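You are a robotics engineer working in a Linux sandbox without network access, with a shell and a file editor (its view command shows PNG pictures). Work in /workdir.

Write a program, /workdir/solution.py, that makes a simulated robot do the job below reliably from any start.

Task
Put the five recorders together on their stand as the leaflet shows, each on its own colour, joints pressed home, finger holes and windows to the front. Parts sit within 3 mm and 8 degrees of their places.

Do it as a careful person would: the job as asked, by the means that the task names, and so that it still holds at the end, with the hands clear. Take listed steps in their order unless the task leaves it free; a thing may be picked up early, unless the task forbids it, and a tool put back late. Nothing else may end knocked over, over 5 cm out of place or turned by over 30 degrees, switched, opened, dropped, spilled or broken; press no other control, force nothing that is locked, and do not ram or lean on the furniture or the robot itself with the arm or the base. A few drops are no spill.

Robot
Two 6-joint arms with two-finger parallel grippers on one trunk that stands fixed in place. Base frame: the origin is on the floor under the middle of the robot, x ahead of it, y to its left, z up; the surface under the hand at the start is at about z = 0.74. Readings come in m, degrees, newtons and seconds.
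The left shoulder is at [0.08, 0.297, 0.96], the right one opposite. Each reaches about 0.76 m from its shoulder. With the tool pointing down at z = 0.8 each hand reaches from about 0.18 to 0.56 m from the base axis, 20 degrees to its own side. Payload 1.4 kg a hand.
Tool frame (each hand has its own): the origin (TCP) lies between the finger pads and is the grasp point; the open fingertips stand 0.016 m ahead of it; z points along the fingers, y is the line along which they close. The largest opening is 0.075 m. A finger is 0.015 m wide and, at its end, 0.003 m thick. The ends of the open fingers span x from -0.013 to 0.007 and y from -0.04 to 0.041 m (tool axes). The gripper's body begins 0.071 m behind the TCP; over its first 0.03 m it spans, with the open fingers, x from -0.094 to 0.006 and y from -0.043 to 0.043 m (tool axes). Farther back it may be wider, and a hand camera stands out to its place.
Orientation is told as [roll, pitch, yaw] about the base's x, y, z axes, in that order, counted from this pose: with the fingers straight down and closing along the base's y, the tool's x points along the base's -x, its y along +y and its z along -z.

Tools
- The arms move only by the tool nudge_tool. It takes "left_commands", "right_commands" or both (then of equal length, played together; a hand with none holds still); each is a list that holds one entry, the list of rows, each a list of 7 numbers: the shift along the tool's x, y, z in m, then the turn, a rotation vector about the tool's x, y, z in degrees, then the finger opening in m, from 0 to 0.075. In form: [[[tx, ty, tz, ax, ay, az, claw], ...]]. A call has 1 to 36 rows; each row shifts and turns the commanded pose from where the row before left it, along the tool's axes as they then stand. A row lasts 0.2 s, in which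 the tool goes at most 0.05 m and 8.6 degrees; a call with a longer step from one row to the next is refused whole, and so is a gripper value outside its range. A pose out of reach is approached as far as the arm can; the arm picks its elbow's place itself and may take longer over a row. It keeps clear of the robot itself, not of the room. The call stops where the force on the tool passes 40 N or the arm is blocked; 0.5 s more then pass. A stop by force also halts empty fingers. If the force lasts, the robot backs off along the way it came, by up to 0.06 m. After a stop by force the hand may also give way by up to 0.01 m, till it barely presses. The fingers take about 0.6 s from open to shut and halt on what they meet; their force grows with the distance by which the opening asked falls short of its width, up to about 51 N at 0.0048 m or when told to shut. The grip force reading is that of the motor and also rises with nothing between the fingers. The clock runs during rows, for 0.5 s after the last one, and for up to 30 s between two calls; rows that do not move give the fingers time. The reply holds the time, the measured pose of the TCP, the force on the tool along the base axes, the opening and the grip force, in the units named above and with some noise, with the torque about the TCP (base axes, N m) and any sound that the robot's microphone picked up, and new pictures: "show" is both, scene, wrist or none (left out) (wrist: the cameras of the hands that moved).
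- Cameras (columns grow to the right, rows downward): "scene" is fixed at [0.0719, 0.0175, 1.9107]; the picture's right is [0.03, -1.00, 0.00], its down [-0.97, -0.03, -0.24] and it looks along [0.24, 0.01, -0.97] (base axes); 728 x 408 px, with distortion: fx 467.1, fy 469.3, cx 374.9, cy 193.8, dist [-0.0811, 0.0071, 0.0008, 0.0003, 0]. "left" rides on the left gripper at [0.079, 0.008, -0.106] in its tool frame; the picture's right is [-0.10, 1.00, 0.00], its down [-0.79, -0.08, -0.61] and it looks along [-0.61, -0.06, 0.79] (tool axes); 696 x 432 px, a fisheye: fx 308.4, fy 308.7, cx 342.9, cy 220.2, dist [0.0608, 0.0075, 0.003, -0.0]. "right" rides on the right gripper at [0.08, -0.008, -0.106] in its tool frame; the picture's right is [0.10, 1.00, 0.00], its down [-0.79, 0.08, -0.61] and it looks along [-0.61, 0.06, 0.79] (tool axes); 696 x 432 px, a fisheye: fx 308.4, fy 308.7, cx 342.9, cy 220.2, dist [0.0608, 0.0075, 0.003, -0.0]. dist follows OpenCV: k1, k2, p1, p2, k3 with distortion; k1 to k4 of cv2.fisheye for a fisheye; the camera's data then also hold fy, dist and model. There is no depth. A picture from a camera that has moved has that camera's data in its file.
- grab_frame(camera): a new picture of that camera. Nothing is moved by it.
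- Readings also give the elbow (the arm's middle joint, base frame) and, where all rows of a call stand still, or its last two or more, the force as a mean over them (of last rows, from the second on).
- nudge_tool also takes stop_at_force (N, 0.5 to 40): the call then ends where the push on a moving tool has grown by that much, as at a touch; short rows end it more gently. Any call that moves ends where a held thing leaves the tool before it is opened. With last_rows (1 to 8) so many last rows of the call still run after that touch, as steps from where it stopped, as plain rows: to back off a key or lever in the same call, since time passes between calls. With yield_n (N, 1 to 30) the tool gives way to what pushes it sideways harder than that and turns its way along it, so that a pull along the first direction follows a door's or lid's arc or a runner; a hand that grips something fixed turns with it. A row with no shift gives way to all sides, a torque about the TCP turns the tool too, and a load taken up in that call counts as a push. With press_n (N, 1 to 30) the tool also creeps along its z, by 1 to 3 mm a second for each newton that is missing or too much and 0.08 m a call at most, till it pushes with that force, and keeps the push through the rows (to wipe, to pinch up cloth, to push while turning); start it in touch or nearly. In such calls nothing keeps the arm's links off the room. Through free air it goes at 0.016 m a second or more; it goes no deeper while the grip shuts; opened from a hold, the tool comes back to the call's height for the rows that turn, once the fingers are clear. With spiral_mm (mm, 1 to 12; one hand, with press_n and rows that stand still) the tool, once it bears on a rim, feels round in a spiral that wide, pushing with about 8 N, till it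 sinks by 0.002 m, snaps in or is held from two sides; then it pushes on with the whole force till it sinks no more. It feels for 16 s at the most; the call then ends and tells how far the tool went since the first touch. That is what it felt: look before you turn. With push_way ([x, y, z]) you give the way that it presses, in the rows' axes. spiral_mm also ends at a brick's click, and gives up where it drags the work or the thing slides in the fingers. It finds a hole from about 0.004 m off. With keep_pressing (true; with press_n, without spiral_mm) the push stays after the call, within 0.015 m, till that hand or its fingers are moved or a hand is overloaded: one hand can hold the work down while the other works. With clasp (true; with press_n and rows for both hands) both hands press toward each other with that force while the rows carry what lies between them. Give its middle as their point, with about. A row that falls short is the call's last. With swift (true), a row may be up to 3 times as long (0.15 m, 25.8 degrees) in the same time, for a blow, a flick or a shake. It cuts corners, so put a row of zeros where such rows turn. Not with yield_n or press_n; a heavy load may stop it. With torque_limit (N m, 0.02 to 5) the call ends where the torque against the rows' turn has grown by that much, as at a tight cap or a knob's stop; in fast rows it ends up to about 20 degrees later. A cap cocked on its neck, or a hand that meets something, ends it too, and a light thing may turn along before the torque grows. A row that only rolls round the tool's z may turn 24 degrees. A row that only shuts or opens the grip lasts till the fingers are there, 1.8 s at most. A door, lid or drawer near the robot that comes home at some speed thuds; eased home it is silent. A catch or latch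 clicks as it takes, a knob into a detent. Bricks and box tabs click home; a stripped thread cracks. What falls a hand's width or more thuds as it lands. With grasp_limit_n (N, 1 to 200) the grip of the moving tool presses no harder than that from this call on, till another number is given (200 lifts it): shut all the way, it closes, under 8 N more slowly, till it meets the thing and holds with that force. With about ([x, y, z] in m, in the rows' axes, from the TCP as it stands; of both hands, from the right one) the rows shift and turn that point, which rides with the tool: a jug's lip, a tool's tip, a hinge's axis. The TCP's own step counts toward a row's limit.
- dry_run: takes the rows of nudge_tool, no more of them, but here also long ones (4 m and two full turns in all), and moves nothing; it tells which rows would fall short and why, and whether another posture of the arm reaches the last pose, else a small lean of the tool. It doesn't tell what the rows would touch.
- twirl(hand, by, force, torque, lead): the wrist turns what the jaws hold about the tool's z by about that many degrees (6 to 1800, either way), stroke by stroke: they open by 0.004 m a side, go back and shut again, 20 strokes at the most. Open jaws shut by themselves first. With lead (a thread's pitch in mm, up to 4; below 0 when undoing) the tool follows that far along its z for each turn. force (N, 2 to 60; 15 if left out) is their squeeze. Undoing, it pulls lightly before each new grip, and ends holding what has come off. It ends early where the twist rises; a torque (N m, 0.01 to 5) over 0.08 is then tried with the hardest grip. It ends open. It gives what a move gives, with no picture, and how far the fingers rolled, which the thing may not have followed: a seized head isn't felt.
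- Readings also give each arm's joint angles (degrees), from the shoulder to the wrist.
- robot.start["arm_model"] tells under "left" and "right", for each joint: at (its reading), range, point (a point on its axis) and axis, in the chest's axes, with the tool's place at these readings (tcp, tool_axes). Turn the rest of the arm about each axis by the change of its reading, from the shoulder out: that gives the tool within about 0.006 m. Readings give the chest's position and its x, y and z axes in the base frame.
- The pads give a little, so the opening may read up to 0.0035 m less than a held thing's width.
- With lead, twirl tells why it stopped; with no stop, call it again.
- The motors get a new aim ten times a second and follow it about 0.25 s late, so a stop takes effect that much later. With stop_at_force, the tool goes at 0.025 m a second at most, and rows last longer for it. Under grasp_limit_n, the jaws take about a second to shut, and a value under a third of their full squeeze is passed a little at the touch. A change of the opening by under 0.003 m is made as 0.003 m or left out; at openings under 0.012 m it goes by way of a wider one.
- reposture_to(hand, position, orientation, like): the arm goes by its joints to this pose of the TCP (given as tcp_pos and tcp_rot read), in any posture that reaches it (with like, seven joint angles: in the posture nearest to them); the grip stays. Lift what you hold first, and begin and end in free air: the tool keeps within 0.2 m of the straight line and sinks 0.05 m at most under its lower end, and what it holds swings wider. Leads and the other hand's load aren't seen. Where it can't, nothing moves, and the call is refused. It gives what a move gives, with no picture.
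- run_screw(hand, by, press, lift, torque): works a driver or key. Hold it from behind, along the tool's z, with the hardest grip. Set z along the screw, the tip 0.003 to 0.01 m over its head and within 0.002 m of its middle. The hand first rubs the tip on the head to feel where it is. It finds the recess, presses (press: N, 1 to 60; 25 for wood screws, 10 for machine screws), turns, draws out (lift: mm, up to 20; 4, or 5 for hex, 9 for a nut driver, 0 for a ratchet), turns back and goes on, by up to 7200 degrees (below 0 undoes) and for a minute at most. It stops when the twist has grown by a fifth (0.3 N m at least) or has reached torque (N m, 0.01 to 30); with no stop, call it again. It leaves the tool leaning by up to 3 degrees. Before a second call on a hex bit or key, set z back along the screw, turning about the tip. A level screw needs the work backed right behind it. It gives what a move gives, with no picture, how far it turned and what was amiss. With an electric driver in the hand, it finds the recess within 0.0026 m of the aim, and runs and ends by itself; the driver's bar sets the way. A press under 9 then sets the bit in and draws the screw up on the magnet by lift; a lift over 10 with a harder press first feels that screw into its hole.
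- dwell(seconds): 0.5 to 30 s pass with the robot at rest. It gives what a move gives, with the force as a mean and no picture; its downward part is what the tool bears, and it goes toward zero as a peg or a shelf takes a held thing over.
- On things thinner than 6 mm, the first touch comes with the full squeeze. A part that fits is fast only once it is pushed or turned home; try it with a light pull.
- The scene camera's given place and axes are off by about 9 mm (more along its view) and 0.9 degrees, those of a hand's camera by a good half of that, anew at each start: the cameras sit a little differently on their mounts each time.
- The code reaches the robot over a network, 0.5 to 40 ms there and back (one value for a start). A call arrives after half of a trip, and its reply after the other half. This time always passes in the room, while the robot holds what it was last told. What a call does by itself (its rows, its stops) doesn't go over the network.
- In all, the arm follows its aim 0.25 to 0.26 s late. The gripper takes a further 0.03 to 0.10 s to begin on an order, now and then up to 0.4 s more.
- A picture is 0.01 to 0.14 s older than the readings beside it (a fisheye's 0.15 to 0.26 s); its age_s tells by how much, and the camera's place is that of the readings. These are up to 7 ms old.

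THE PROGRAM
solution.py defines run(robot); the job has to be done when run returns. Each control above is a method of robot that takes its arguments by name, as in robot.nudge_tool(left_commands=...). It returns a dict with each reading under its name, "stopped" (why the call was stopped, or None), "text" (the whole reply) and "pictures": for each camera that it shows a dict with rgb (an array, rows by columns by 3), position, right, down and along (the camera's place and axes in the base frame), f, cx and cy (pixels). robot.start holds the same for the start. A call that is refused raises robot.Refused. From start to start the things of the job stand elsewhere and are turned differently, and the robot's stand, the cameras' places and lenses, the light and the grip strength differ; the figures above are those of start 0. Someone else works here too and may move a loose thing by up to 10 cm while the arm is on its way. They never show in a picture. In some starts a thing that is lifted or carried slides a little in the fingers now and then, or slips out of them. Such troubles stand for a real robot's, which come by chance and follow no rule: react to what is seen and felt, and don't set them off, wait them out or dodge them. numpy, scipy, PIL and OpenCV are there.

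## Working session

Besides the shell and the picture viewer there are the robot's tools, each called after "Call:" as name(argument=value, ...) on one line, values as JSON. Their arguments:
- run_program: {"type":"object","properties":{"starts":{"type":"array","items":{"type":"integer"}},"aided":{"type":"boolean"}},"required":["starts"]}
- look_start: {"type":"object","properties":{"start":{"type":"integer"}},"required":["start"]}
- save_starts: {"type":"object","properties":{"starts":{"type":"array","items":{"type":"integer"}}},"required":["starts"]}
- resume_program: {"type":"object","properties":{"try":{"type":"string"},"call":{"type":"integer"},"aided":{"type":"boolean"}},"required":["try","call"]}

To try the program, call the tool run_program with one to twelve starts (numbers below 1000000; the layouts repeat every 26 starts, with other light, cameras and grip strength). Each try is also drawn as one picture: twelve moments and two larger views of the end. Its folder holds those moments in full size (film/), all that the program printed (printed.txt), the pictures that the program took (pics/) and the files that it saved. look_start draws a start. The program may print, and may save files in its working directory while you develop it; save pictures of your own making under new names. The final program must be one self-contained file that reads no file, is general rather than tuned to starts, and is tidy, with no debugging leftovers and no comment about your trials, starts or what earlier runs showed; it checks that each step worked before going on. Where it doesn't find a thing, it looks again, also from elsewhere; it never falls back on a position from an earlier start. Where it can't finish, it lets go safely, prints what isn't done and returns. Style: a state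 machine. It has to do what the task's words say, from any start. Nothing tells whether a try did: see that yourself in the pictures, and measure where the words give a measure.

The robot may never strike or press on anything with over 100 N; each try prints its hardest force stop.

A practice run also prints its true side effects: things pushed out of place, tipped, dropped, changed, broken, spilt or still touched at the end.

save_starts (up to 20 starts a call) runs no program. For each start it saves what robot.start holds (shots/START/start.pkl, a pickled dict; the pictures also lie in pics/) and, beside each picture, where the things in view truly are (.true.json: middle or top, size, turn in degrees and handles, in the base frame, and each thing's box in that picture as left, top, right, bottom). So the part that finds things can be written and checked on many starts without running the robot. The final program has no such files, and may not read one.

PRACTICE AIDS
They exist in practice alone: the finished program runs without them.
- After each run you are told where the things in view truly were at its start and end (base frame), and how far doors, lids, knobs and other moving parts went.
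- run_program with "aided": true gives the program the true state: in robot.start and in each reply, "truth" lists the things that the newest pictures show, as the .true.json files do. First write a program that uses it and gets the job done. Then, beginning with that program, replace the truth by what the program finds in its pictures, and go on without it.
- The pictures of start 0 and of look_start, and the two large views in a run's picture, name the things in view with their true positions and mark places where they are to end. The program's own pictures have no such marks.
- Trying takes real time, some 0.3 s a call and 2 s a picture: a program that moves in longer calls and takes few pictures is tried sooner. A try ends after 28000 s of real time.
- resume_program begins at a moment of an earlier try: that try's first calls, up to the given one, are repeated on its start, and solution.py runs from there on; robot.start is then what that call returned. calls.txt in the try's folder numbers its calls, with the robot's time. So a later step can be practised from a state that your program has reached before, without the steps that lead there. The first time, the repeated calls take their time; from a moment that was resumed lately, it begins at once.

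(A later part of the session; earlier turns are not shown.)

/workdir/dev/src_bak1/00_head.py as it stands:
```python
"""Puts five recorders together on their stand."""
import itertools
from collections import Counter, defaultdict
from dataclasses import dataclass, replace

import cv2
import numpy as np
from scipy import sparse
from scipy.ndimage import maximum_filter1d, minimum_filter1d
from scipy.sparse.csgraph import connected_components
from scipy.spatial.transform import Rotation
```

```bash
cd /workdir && ls && wc -l src/*.py && ls runs | tail -20 && du -sh runs
```

```text
__pycache__
dev
mem.txt
pics
runs
shots
solution.py
src
start0
store
    13 src/00_head.py
   162 src/10_geometry.py
   139 src/15_parts.py
   170 src/20_arm.py
   136 src/25_rig.py
    71 src/30_view.py
   116 src/35_calibration.py
   177 src/40_fitting.py
    81 src/45_search.py
   294 src/50_scene.py
   126 src/55_room.py
   202 src/60_plan.py
    68 src/70_pilot.py
   375 src/80_job.py
  2130 total
028_start19
028_start20
028_start23
028_start25
029_start10
029_start14
029_start16
029_start19
029_start20
029_start23
029_start4
029_start8
030_start10
030_start16
030_start27
030_start28
030_start29
030_start30
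030_start31
030_start8
585M	runs
```

```bash
cd /workdir && cat src/00_head.py src/10_geometry.py src/15_parts.py src/20_arm.py
```

```text
"""Puts five recorders together on their stand."""
import itertools
from collections import Counter, defaultdict
from contextlib import suppress
from dataclasses import dataclass, replace

import cv2
import numpy as np
from scipy import sparse
from scipy.ndimage import gaussian_filter1d, maximum_filter1d, minimum_filter1d
from scipy.sparse.csgraph import connected_components
from scipy.spatial.distance import cdist
from scipy.spatial.transform import Rotation


# ------------------------------------------------------------------ geometry

X, Y, Z = np.eye(3)
DEG = np.pi / 180
TABLE = 0.74
DICE = np.random.default_rng(0)


def unit(v):
    return v / (np.linalg.norm(v, axis=-1, keepdims=True) + 1e-12)


def wrap(angle):
    return (angle + np.pi) % (2 * np.pi) - np.pi


def shortfall(value, least, plenty):
    """A cost that grows from 0 at plenty to 1 at the least, and is infinite below that."""
    return np.where(value >= least, np.minimum((value - plenty) / (plenty - least), 0) ** 2, np.inf)


def turn(axis, angle):
    """Rotation matrices about the x, y or z axis (0, 1, 2)."""
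    cos, sin = np.cos(angle), np.sin(angle)
    i, j = (axis + 1) % 3, (axis + 2) % 3
    out = np.zeros(np.shape(angle) + (3, 3))
    out[..., axis, axis] = 1
    out[..., i, i] = out[..., j, j] = cos
    out[..., i, j], out[..., j, i] = -sin, sin
    return out


def frame(position=(0, 0, 0), rotation=np.eye(3)):
    """Poses as 4 x 4 matrices."""
    out = np.zeros(np.broadcast_shapes(np.shape(position)[:-1], np.shape(rotation)[:-2]) + (4, 4))
    out[..., :3, :3], out[..., :3, 3], out[..., 3, 3] = rotation, position, 1
    return out


def twist(six):
    """The pose made of a shift and a rotation vector."""
    six = np.asarray(six, float)
    return frame(six[..., :3], Rotation.from_rotvec(six[..., 3:]).as_matrix())


def untwist(pose):
    return np.concatenate([pose[..., :3, 3], Rotation.from_matrix(pose[..., :3, :3]).as_rotvec()], -1)


def inverse(pose):
    back = np.swapaxes(pose[..., :3, :3], -1, -2)
    return frame(-(back @ pose[..., :3, 3:])[..., 0], back)


def carry(pose, points):
    """Points given in a pose's axes, told in the axes that the pose is told in."""
    points = np.asarray(points, float)
    if points.ndim == 1:
        return pose[..., :3, :3] @ points + pose[..., :3, 3]
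    return points @ np.swapaxes(pose[..., :3, :3], -1, -2) + pose[..., None, :3, 3]


def about(point, angle):
    """The motion that turns about the upright line through a point."""
    return frame(point, turn(2, angle)) @ frame(-point)


def yaw(pose):
    return np.arctan2(pose[1, 0], pose[0, 0])


def distance(a, b):
    """How far one pose is shifted and turned from another."""
    return np.linalg.norm(untwist(inverse(a) @ b).reshape(2, 3), axis=1)


def hand_axes(heading, lean, roll=0.0):
    """Tool axes for fingers that lean from straight down towards a heading."""
    return turn(2, heading) @ turn(1, np.pi - lean) @ turn(2, roll)


class Solid:
    """A box, widened by a radius round its z axis: so also a cylinder."""

    def __init__(self, pose, half, radius=0.0):
        self.pose, self.half, self.radius = pose, np.asarray(half), radius
        self.extent = np.abs(pose[:3, :3]) @ (self.half + [radius, radius, 0])

    def near(self, points, margin):
        (x, y, z), reach = self.pose[:3, 3], self.extent + margin
        return ((np.abs(points[..., 0] - x) < reach[0]) & (np.abs(points[..., 1] - y) < reach[1])
                & (np.abs(points[..., 2] - z) < reach[2]))

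    def distance(self, points):
        x, y, z = np.moveaxis(np.abs((points - self.pose[:3, 3]) @ self.pose[:3, :3]) - self.half, -1, 0)
        flat = np.where((x > 0) & (y > 0), np.hypot(x, y), np.maximum(x, y)) - self.radius
        return np.where((flat > 0) & (z > 0), np.hypot(flat, z), np.maximum(flat, z))


# ---------------------------------------------------------------- kinematics

LINKS = np.array([[0, 0, 0], [0.02, 0, 0], [0, 0, 0.264], [-0.06, 0, 0.245],
                  [0, 0, 0.0737], [0, 0, 0], [0.0439, 0, 0.1665]])
JOINT_AXES = (2, 1, 1, 1, 0, 2)
JOINT_LOW = np.array([-148, -88, 16, -88, -88, -118]) * DEG
JOINT_HIGH = np.array([148, 118, 175, 88, 88, 118]) * DEG
STIFFNESS = np.array([80.0, 80, 80, 10, 10, 10])            # N m / rad


def chain(angles):
    """Joint origins, joint axes and the tool's pose, in the axes of the arm's base."""
    rotation, point = np.eye(3), np.zeros(np.shape(angles)[:-1] + (3,))
    origins, axes = [], []
    for joint, axis in enumerate(JOINT_AXES):
        point = point + rotation @ LINKS[joint]
        rotation = rotation @ turn(axis, angles[..., joint])
        origins.append(point)
        axes.append(rotation[..., axis])
    return np.stack(origins, -2), np.stack(axes, -2), frame(point + rotation @ LINKS[6], rotation)


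def joint_angles(tool):
    """The angles that give a tool pose in the axes of the arm's base; nan where out of reach."""
    wrist = carry(tool, -LINKS[6])
    swing = np.arctan2(wrist[..., 1], wrist[..., 0])
    local = turn(2, -swing) @ tool[..., :3, :3]
    pitch = np.arctan2(local[..., 0, 2], local[..., 2, 2]) % (2 * np.pi)
    out = np.hypot(wrist[..., 0], wrist[..., 1]) - LINKS[1, 0] - LINKS[4, 2] * np.sin(pitch)
    up = wrist[..., 2] - LINKS[4, 2] * np.cos(pitch)
    upper, fore = LINKS[2, 2], np.linalg.norm(LINKS[3])
    with np.errstate(invalid="ignore"):
        bend = np.arccos((out ** 2 + up ** 2 - upper ** 2 - fore ** 2) / (2 * upper * fore))
    shoulder = np.arctan2(out, up) - np.arctan2(fore * np.sin(bend), upper + fore * np.cos(bend))
    elbow = bend + np.arctan2(-LINKS[3, 0], LINKS[3, 2])
    return np.stack([swing, shoulder, elbow, pitch - shoulder - elbow,
                     np.arcsin(np.clip(-local[..., 1, 2], -1, 1)),
                     np.arctan2(local[..., 1, 0], local[..., 1, 1])], -1)


def joint_margin(angles):
    """How far the nearest joint is from its limit; negative where out of reach."""
    return np.nan_to_num(np.minimum(angles - JOINT_LOW, JOINT_HIGH - angles), nan=-1.0).min(-1)


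def outreach(angles):
    """How far the wrist is ahead of the first joint's axis."""
    return (chain(angles)[0][..., 4, :] * turn(2, angles[..., 0])[..., 0]).sum(-1)


def weight_torque(angles):
    """The torque of the arm's own weight about each joint."""
    origins, axes, tool = chain(angles)
    at, ahead = np.moveaxis(origins, -2, 0), tool[..., :3, 2]
    masses = [(1.47, (at[1] + at[2]) / 2), (0.98, (at[2] + at[3]) / 2), (0.47, 0.3 * at[3] + 0.7 * at[4]),
              (0.40, at[4] + 0.02 * ahead), (0.70, at[4] + 0.075 * ahead)]
    torque = np.zeros(np.shape(angles))
    for link, (mass, middle) in enumerate(masses, 2):
        moment = np.cross(middle[..., None, :] - origins, -9.81 * mass * Z)
        torque[..., :link] += (moment * axes).sum(-1)[..., :link]
    return torque


# --------------------------------------------------------------------- parts

COLOURS = ("red", "cream", "brown", "blue", "green")
KINDS = ("seat", "foot", "body", "head")
SMALL = ("red", "green")
SMALL_SCALE = (0.766, 0.875)                                      # in length and in girth
OWN, IVORY, WOOD, DARK = range(4)

# Height and radius in mm, and the paint of the stretch that follows.
PROFILES = {
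    "seat": [(0, 24.2, OWN), (0, 3.8, WOOD), (40.5, 3.8, WOOD), (42.3, 3.2, WOOD), (43, 1, WOOD)],
    "foot": [(0, 6, OWN), (0, 15.9, IVORY), (3.5, 15.8, OWN), (10, 13.2, OWN), (20, 10.6, OWN), (30, 9.7, OWN),
             (35, 9.8, OWN), (42, 11, OWN), (50, 12.8, OWN), (56, 13.25, OWN), (62, 12.55, OWN), (66, 11.8, OWN),
             (66, 7.7, DARK)],
    "body": [(0, 5, WOOD), (0, 7.5, WOOD), (13.5, 7.5, OWN), (13.5, 9.7, OWN), (141.5, 11.5, OWN),
             (141.5, 8.75, WOOD), (159, 8.75, WOOD), (159, 6, DARK)],
    "head": [(0, 9, OWN), (0, 13.7, OWN), (5.3, 15.3, IVORY), (11.3, 15.3, OWN), (26, 12.2, OWN), (81, 12.75, OWN),
             (86, 15.15, IVORY), (89.8, 15.2, OWN), (98, 14.5, OWN), (105, 13.4, OWN), (112, 12, OWN),
             (122, 9.7, OWN), (122, 4.5, OWN)]}
BEAK = [(90, -16), (98, -14.5), (105, -6.5), (112, 0.3), (122, 4.5)]      # height, and where the cut-away back lies

# Holes and windows: height in mm, angle from the front in degrees, half height and half width in mm.
MARKS = {
    "seat": [],
    "foot": [(45.3, -15, 1.5, 1.5), (45.3, 15, 1.5, 1.5)],
    "body": [(28.4, 0, 2, 2), (48.2, 0, 2.8, 2.8), (66.3, 0, 2.1, 2.1), (85.3, 0, 2.6, 2.6), (103.3, 0, 2.6, 2.6),
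             (121.5, 0, 2.3, 2.3), (130, 180, 2.3, 2.3)],
    "head": [(77, 0, 2.3, 4.7)]}
RECESS = (0.0003, 0.009)                                          # how deep a window lies, and how long its shadow is
NESTS = {"seat": 0, "foot": 52.5, "body": 141.5, "head": 0}       # height at which the next part's lower end sits
AROUND = np.arange(48) * np.pi / 24


class Shape:
    """A turned shape: the origin is at its lower end, z points up it and x to its front."""

    def __init__(self, kind, small):
        long, wide = np.multiply(SMALL_SCALE if small else (1, 1), 0.001)
        self.heights, self.radii, paints = np.transpose(PROFILES[kind]) * [[long], [wide], [1]]
        if kind == "seat":
            self.radii *= 0.001 / wide
        self.length, self.radius, self.nest = self.heights[-1], self.radii[1:].max(), NESTS[kind] * long
        self.marks = np.reshape(MARKS[kind], (-1, 4)) * [long, DEG, wide, wide]
        self.beak = np.transpose(BEAK if kind == "head" else [(0, -99)]) * [[long], [wide]]
        self.paints = np.r_[DARK, paints[:-1], DARK].astype(int)
        x = np.maximum(np.outer(self.radii, np.cos(AROUND)), np.interp(self.heights, *self.beak)[:, None])
        half = np.sqrt(np.abs(self.radii[:, None] ** 2 - x ** 2))
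        self.rings = np.stack([x, np.clip(np.outer(self.radii, np.sin(AROUND)), -half, half),
                               self.heights[:, None] + 0 * x], -1)
        self.rounds = np.roll(self.rings, -1, 1) - np.roll(self.rings, 1, 1)
        self.slopes = np.diff(self.rings, axis=0)
        self.normals = unit(np.cross(self.rounds[1:] + self.rounds[:-1], self.slopes))
        bends = np.cross(unit(self.slopes[1:, 0]), unit(self.slopes[:-1, 0]))[:, 1]
        self.corners = np.r_[1, bends, 1] > 0.6

    def radius_at(self, height):
        return np.interp(height, self.heights[1:-1], self.radii[1:-1], left=0, right=0)

    def holds(self, points):
        x, y, z = np.moveaxis(points, -1, 0)
        return (np.hypot(x, y) < self.radius_at(z) - 0.0002) & (x > np.interp(z, *self.beak) + 0.0002)

    def outline(self, eye):
        """Points on the edges that an eye sees, their outward normals, and the paint just inside each."""
        facing = (self.normals * (eye - self.rings[:-1])).sum(-1)
        shown = facing > 0
        band, spoke = np.nonzero((shown != np.roll(shown, -1, 1)) & (self.slopes[..., 2] > 0))
        counts = np.ceil(self.slopes[band, 0, 2] / 0.004).astype(int)
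        share = np.concatenate([(np.arange(n) + 0.5) / n for n in counts] + [[]])[:, None]
        band, spoke = np.repeat(band, counts), np.repeat(spoke, counts)
        beside = (spoke + 1) % len(AROUND)
        mix = (facing[band, spoke] / (facing[band, spoke] - facing[band, beside]))[:, None]
        slope = self.slopes[band, spoke] * (1 - mix) + self.slopes[band, beside] * mix
        flanks = self.rings[band, spoke] * (1 - mix) + self.rings[band, beside] * mix + share * slope
        slope = np.where(shown[band, spoke, None], slope, -slope)

        shown = np.vstack([shown[:1], shown, shown[-1:]])
        below, above = self.paints[:-1, None], self.paints[1:, None]
        edge = np.where(self.corners[:, None], shown[:-1] | shown[1:], shown[:-1] & shown[1:] & (below != above))
        ring, spoke = np.nonzero(edge & (np.arange(len(AROUND)) % 2 == 0) & (np.abs(self.rounds).sum(-1) > 0.001))
        lower = (shown[:-1] & (~shown[1:] | (below <= above)))[ring, spoke]
        rounds = np.where(lower[:, None], -1, 1) * self.rounds[ring, spoke]

        points, along = np.vstack([flanks, self.rings[ring, spoke]]), np.vstack([slope, rounds])
        paints = self.paints[np.r_[band + 1, ring + 1 - lower]]
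        sight = unit(eye - points)
        normals = np.cross(unit(along), sight)
        hidden = self.holds(points + np.geomspace(0.002, 0.06, 9)[:, None, None] * sight).any(0)
        keep = ~hidden & (np.linalg.norm(normals, axis=1) > 0.35)
        return points[keep], unit(normals[keep]), paints[keep]


@dataclass(eq=False)
class Part:
    """A piece of a recorder, or its seat on the stand."""
    colour: str
    kind: str
    shape: Shape
    place: np.ndarray = None          # its pose; while it is held, in the tool's axes
    holder: "Arm" = None
    faced: bool = False               # whether it is known where its holes or window are
    sure: bool = False                # whether they have been seen squarely since it was last put down
    joined: bool = False              # whether it has been pressed home on the part below
    doubt: np.ndarray = 0.0           # till it is faced: what has spoken against each side being its front

    def __str__(self):
        return f"{self.colour} {self.kind}"

    @property
    def pose(self):
        return self.holder.tool @ self.place if self.holder else self.place

    def pose_in(self, view):
        return view.tools[self.holder] @ self.place if self.holder else self.place

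    def point(self, share):
        """The point of its axis at this share of its length."""
        return carry(self.pose, share * self.shape.length * Z)

    @property
    def upright(self):
        return self.pose[2, 2] > 0.9

    @property
    def solid(self):
        radius = self.shape.radius_at(0.01) if self.kind == "seat" else self.shape.radius
        return Solid(self.pose @ frame(self.shape.length / 2 * Z), self.shape.length / 2 * Z, radius)

    @property
    def bottom(self):
        return carry(self.pose, self.shape.rings)[..., 2].min()


STAND_SIZE = np.array([0.09, 0.38, 0.0243])
BOARD_SIZE = np.array([0.184, 0.124, 0.016])
BOARD_PEG = 0.028
SEATS = np.outer(np.arange(-2, 3), 0.074 * Y)                     # in the stand's axes


# ---------------------------------------------------------------------- arms

FLEX = np.array([0.04, 0.053, 0.038, 0.21, 0.3, 0.25]) * DEG      # per N m, between motor and link
BACKLASH = np.array([0.17, 0.08, 0.05, 0.06, 0.11, 0.06]) * DEG
FRICTION = np.array([0.45, 0.65, 1.05, 1.05, 0.9, 0.9]) * DEG     # lead at which a joint slides
FRICTION_BY_LOAD = np.array([0, 0.1, 0, 0.2, 0, 0]) * DEG         # per N m
ROW_SHIFT, ROW_TURN, ROWS = 0.045, 8 * DEG, 36
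HOVER = 0.007                                                     # height from which a part is lined up
AJAR = 0.014                                                      # opening that hides least from the camera


def hand_model():
    """The hand as groups of balls (x, y, z, radius), with the side to which each group opens."""
    ribs = [(0.0135, -0.005, 0.0015, 2), (0.006, -0.012, 0.003, 2), (-0.003, -0.020, 0.004, 3),
            (-0.013, -0.029, 0.0055, 4), (-0.025, -0.040, 0.007, 4), (-0.040, -0.058, 0.0095, 5),
            (-0.061, -0.092, 0.013, 6)]
    finger = np.array([(x, radius, z, radius) for z, back, radius, count in ribs
                       for x in np.linspace(back + 0.8 * radius, 0.0065 - 0.6 * radius, count)])
    rails = [(x, y, -0.089, 0.021) for x in (-0.079, -0.044, -0.009) for y in (-0.033, -0.011, 0.011, 0.033)]
    motor = [(-0.044, 0, z, 0.036) for z in (-0.125, -0.15, -0.175, -0.195)]
    camera = [(x, 0, -0.118, 0.011) for x in (0, 0.02, 0.04, 0.06)] + [(0.083, 0, -0.115, 0.025)]
    return [(finger, 1), (finger * [1, -1, 1, 1], -1), (np.array(rails), 0), (np.array(motor), 0),
            (np.array(camera), 0)]


HAND = np.vstack([balls for balls, _ in hand_model()])
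HAND_SIDE = np.concatenate([[side] * len(balls) for balls, side in hand_model()])
LIMB_STEPS = np.linspace(0, 1, 6)[:, None]
ARM_RADII = np.concatenate([HAND[:, 3], [0.042] * 3, [0.052] * 6, [0.045] * 6])
ARM_GROUPS = np.repeat(np.arange(8), [len(balls) for balls, _ in hand_model()] + [3, 6, 6])


class Arm:
    """One arm: where it truly is, as far as calibration tells, and what it was last told."""

    def __init__(self, side, start):
        self.side, self.sign = side, 1 if side == "left" else -1
        self.shoulder = np.array([0.06, 0.3 * self.sign, 0.96])
        self.base = frame(self.shoulder)
        self.offset, self.flex, self.backlash = np.zeros(6), FLEX, BACKLASH
        self.aim = self.plain_angles(start["arm_model"][side]["at"])
        self.command, self.opening = chain(self.aim)[2], start[side + "_grip_width"]
        self.adrift = True                                        # whether the robot's command may differ from ours
        self.trail = []                                           # the corners of its last route, backwards
        self.extra_lead = np.zeros((2, 6))                        # learnt, for falling and rising angles
        picture = start["pictures"][side]
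        axes = Rotation.from_matrix(np.column_stack([picture[k] for k in ("right", "down", "along")]))
        self.mount = inverse(self.pose(self.aim)) @ frame(picture["position"], axes.as_matrix())
        self.lens = np.array([picture["f"], picture["fy"], picture["cx"], picture["cy"], *picture["dist"][:3]])
        self.gains = np.ones(3, np.float32)
        self.read(start)

    def plain_angles(self, degrees):
        angles = np.array(degrees)[[0, 1, 3, 4, 5, 6]] * DEG - [0, 0, 0, 0, np.pi / 2, 0]
        return angles * [-self.sign, 1, 1, 1, -self.sign, -self.sign]

    def read(self, reply):
        """Takes in a reply; the tool's and the elbow's places sharpen the rounded joint readings."""
        rough = self.plain_angles(reply[self.side + "_joint angles"])
        origins, axes, tool = chain(rough)
        rates = np.vstack([np.cross(axes, tool[:3, 3] - origins).T,
                           np.cross(axes, origins[2] - origins).T * [1, 1, 0, 0, 0, 0], 0.2 * np.eye(6)])
        gaps = np.r_[reply[self.side + "_tcp_pos"] - self.shoulder - tool[:3, 3],
                     reply[self.side + "_elbow"] - self.shoulder - origins[2], np.zeros(6)]
        self.reading = rough + np.linalg.lstsq(rates, gaps, rcond=None)[0]
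        self.width = reply[self.side + "_grip_width"]

    @property
    def torque(self):
        return STIFFNESS * (self.aim - self.reading) - weight_torque(self.reading)

    def link_shift(self, torque):
        """How far the links stand from what the motors read."""
        return self.offset - self.flex * torque - self.backlash * np.tanh(torque / 0.1)

    @property
    def angles(self):
        return self.reading + self.link_shift(self.torque)

    @property
    def tool(self):
        return self.pose(self.angles)

    def pose(self, angles):
        return self.base @ chain(angles)[2]

    def solve(self, tool):
        return joint_angles(inverse(self.base) @ tool)

    def posture(self, x, y, z, heading, lean, roll):
        """The angles for a pose told for the left arm, in m and degrees; mirrored for the right one."""
        return self.solve(frame((x, y * self.sign, z), hand_axes(*DEG * np.array([heading * self.sign, lean, roll * self.sign]))))

    def strain(self, angles):
        """A cost for postures near a joint's limit or a dead point; infinite for those that won't do."""
        return (shortfall(joint_margin(angles - self.offset), 4 * DEG, 20 * DEG) + shortfall(outreach(angles), 0.06, 0.15)
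                + shortfall(angles[..., 2] - max(self.offset[2], 0), 22 * DEG, 60 * DEG))

    def rates(self, angles, point):
        """How fast a point that rides with the tool moves with each joint (3 x 6)."""
        origins, axes, _ = chain(angles)
        return np.swapaxes(np.cross(axes @ self.base[:3, :3].T, point[..., None, :] - carry(self.base, origins)), -1, -2)

    def landing(self, tip, height):
        """Where a point of the tool comes to a height if only the shoulder turns, and how each joint shifts that."""
        point = carry(self.tool, tip)
        rates = self.rates(self.angles, point)
        way = rates[:, 1] / rates[2, 1]
        return point + way * (height - point[2]), rates - np.outer(way, rates[2])

    def levelled(self, angles, tip, height):
        """These angles, with the shoulder turned so that a point of the tool is at a height."""
        point = carry(self.pose(angles), tip)
        return angles + np.eye(6)[1] * (height - point[2]) / self.rates(angles, point)[2, 1]

    def balls(self, angles, opening):
        """Middles of the balls that enclose hand and arm."""
        origins, axes, tool = chain(angles)
        at = np.moveaxis(origins[..., None, :], -3, 0)
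        hand = carry(tool, HAND[:, :3] + np.outer(HAND_SIDE, Y) * opening / 2)
        limbs = [at[3], (at[3] + at[4]) / 2 - 0.01 * axes[..., 4:5, :], at[4] - 0.066 * axes[..., 4:5, :],
                 at[2] + (at[3] - at[2]) * LIMB_STEPS * 0.85, at[1] + (at[2] - at[1]) * LIMB_STEPS]
        return carry(self.base, np.concatenate([hand] + limbs, -2))

    def lead(self, angles, way):
        """How far the aim must run ahead for each joint to slide (way = 1 or -1) or to rest (between)."""
        friction = FRICTION + FRICTION_BY_LOAD * np.abs(weight_torque(angles))
        return self.extra_lead.mean(0) + way * (friction + np.diff(self.extra_lead, axis=0)[0] / 2)

    def aim_at(self, angles, lead):
        return angles - self.link_shift(STIFFNESS * lead - weight_torque(angles)) + lead

    def aims_along(self, path):
        """Aims that draw the joints along a path in spite of their friction."""
        at, aims = self.angles, []
        middle = self.lead(at, 0)
        way = np.clip((self.aim - self.reading - middle) / (self.lead(at, 1) - middle), -0.7, 0.7)
        for angles in path:
            moves = np.abs(angles - at) > 0.06 * DEG
            way, at = np.where(moves, np.sign(angles - at), way), np.where(moves, angles, at)
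            aims.append(self.aim_at(at, self.lead(at, way)))
        return aims

    def aim_to_push(self, angles, force):
        """The aim at which the tool stays where it is and exerts a force."""
        torque = force @ self.rates(angles, self.pose(angles)[..., :3, 3])
        return self.aim_at(angles, self.lead(angles, 0) + torque / STIFFNESS)

    def learn_lead(self, last_stretch):
        """Learns from the lead that is left after a free move."""
        way = np.sign(last_stretch)
        surprise = np.clip(self.aim - self.reading - self.lead(self.angles, way), -0.6 * DEG, 0.6 * DEG)
        self.extra_lead[(way > 0) * 1, np.arange(6)] += 0.25 * surprise * (np.abs(last_stretch) > 2 * DEG)

    def stations(self, aims):
        """These aims, with as many put in between as make each step fit in a row."""
        stations = [self.aim]
        for aim in aims:
            count = int((distance(chain(stations[-1])[2], chain(aim)[2]) / [ROW_SHIFT, ROW_TURN]).max()) + 1
            stations += list(np.linspace(stations[-1], aim, count + 1)[1:])
        return stations[1:]

    def row_to(self, aim):
        """The row for nudge_tool that moves the command on to an aim, rounded as the robot rounds it."""
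        step = untwist(inverse(self.command) @ chain(aim)[2])
        shift, turned = step[:3].round(4), (step[3:] / DEG).round(2)
        self.aim, self.command = aim, self.command @ twist([*shift, *turned * DEG])
        return [*shift.tolist(), *turned.tolist(), float(self.opening)]
```

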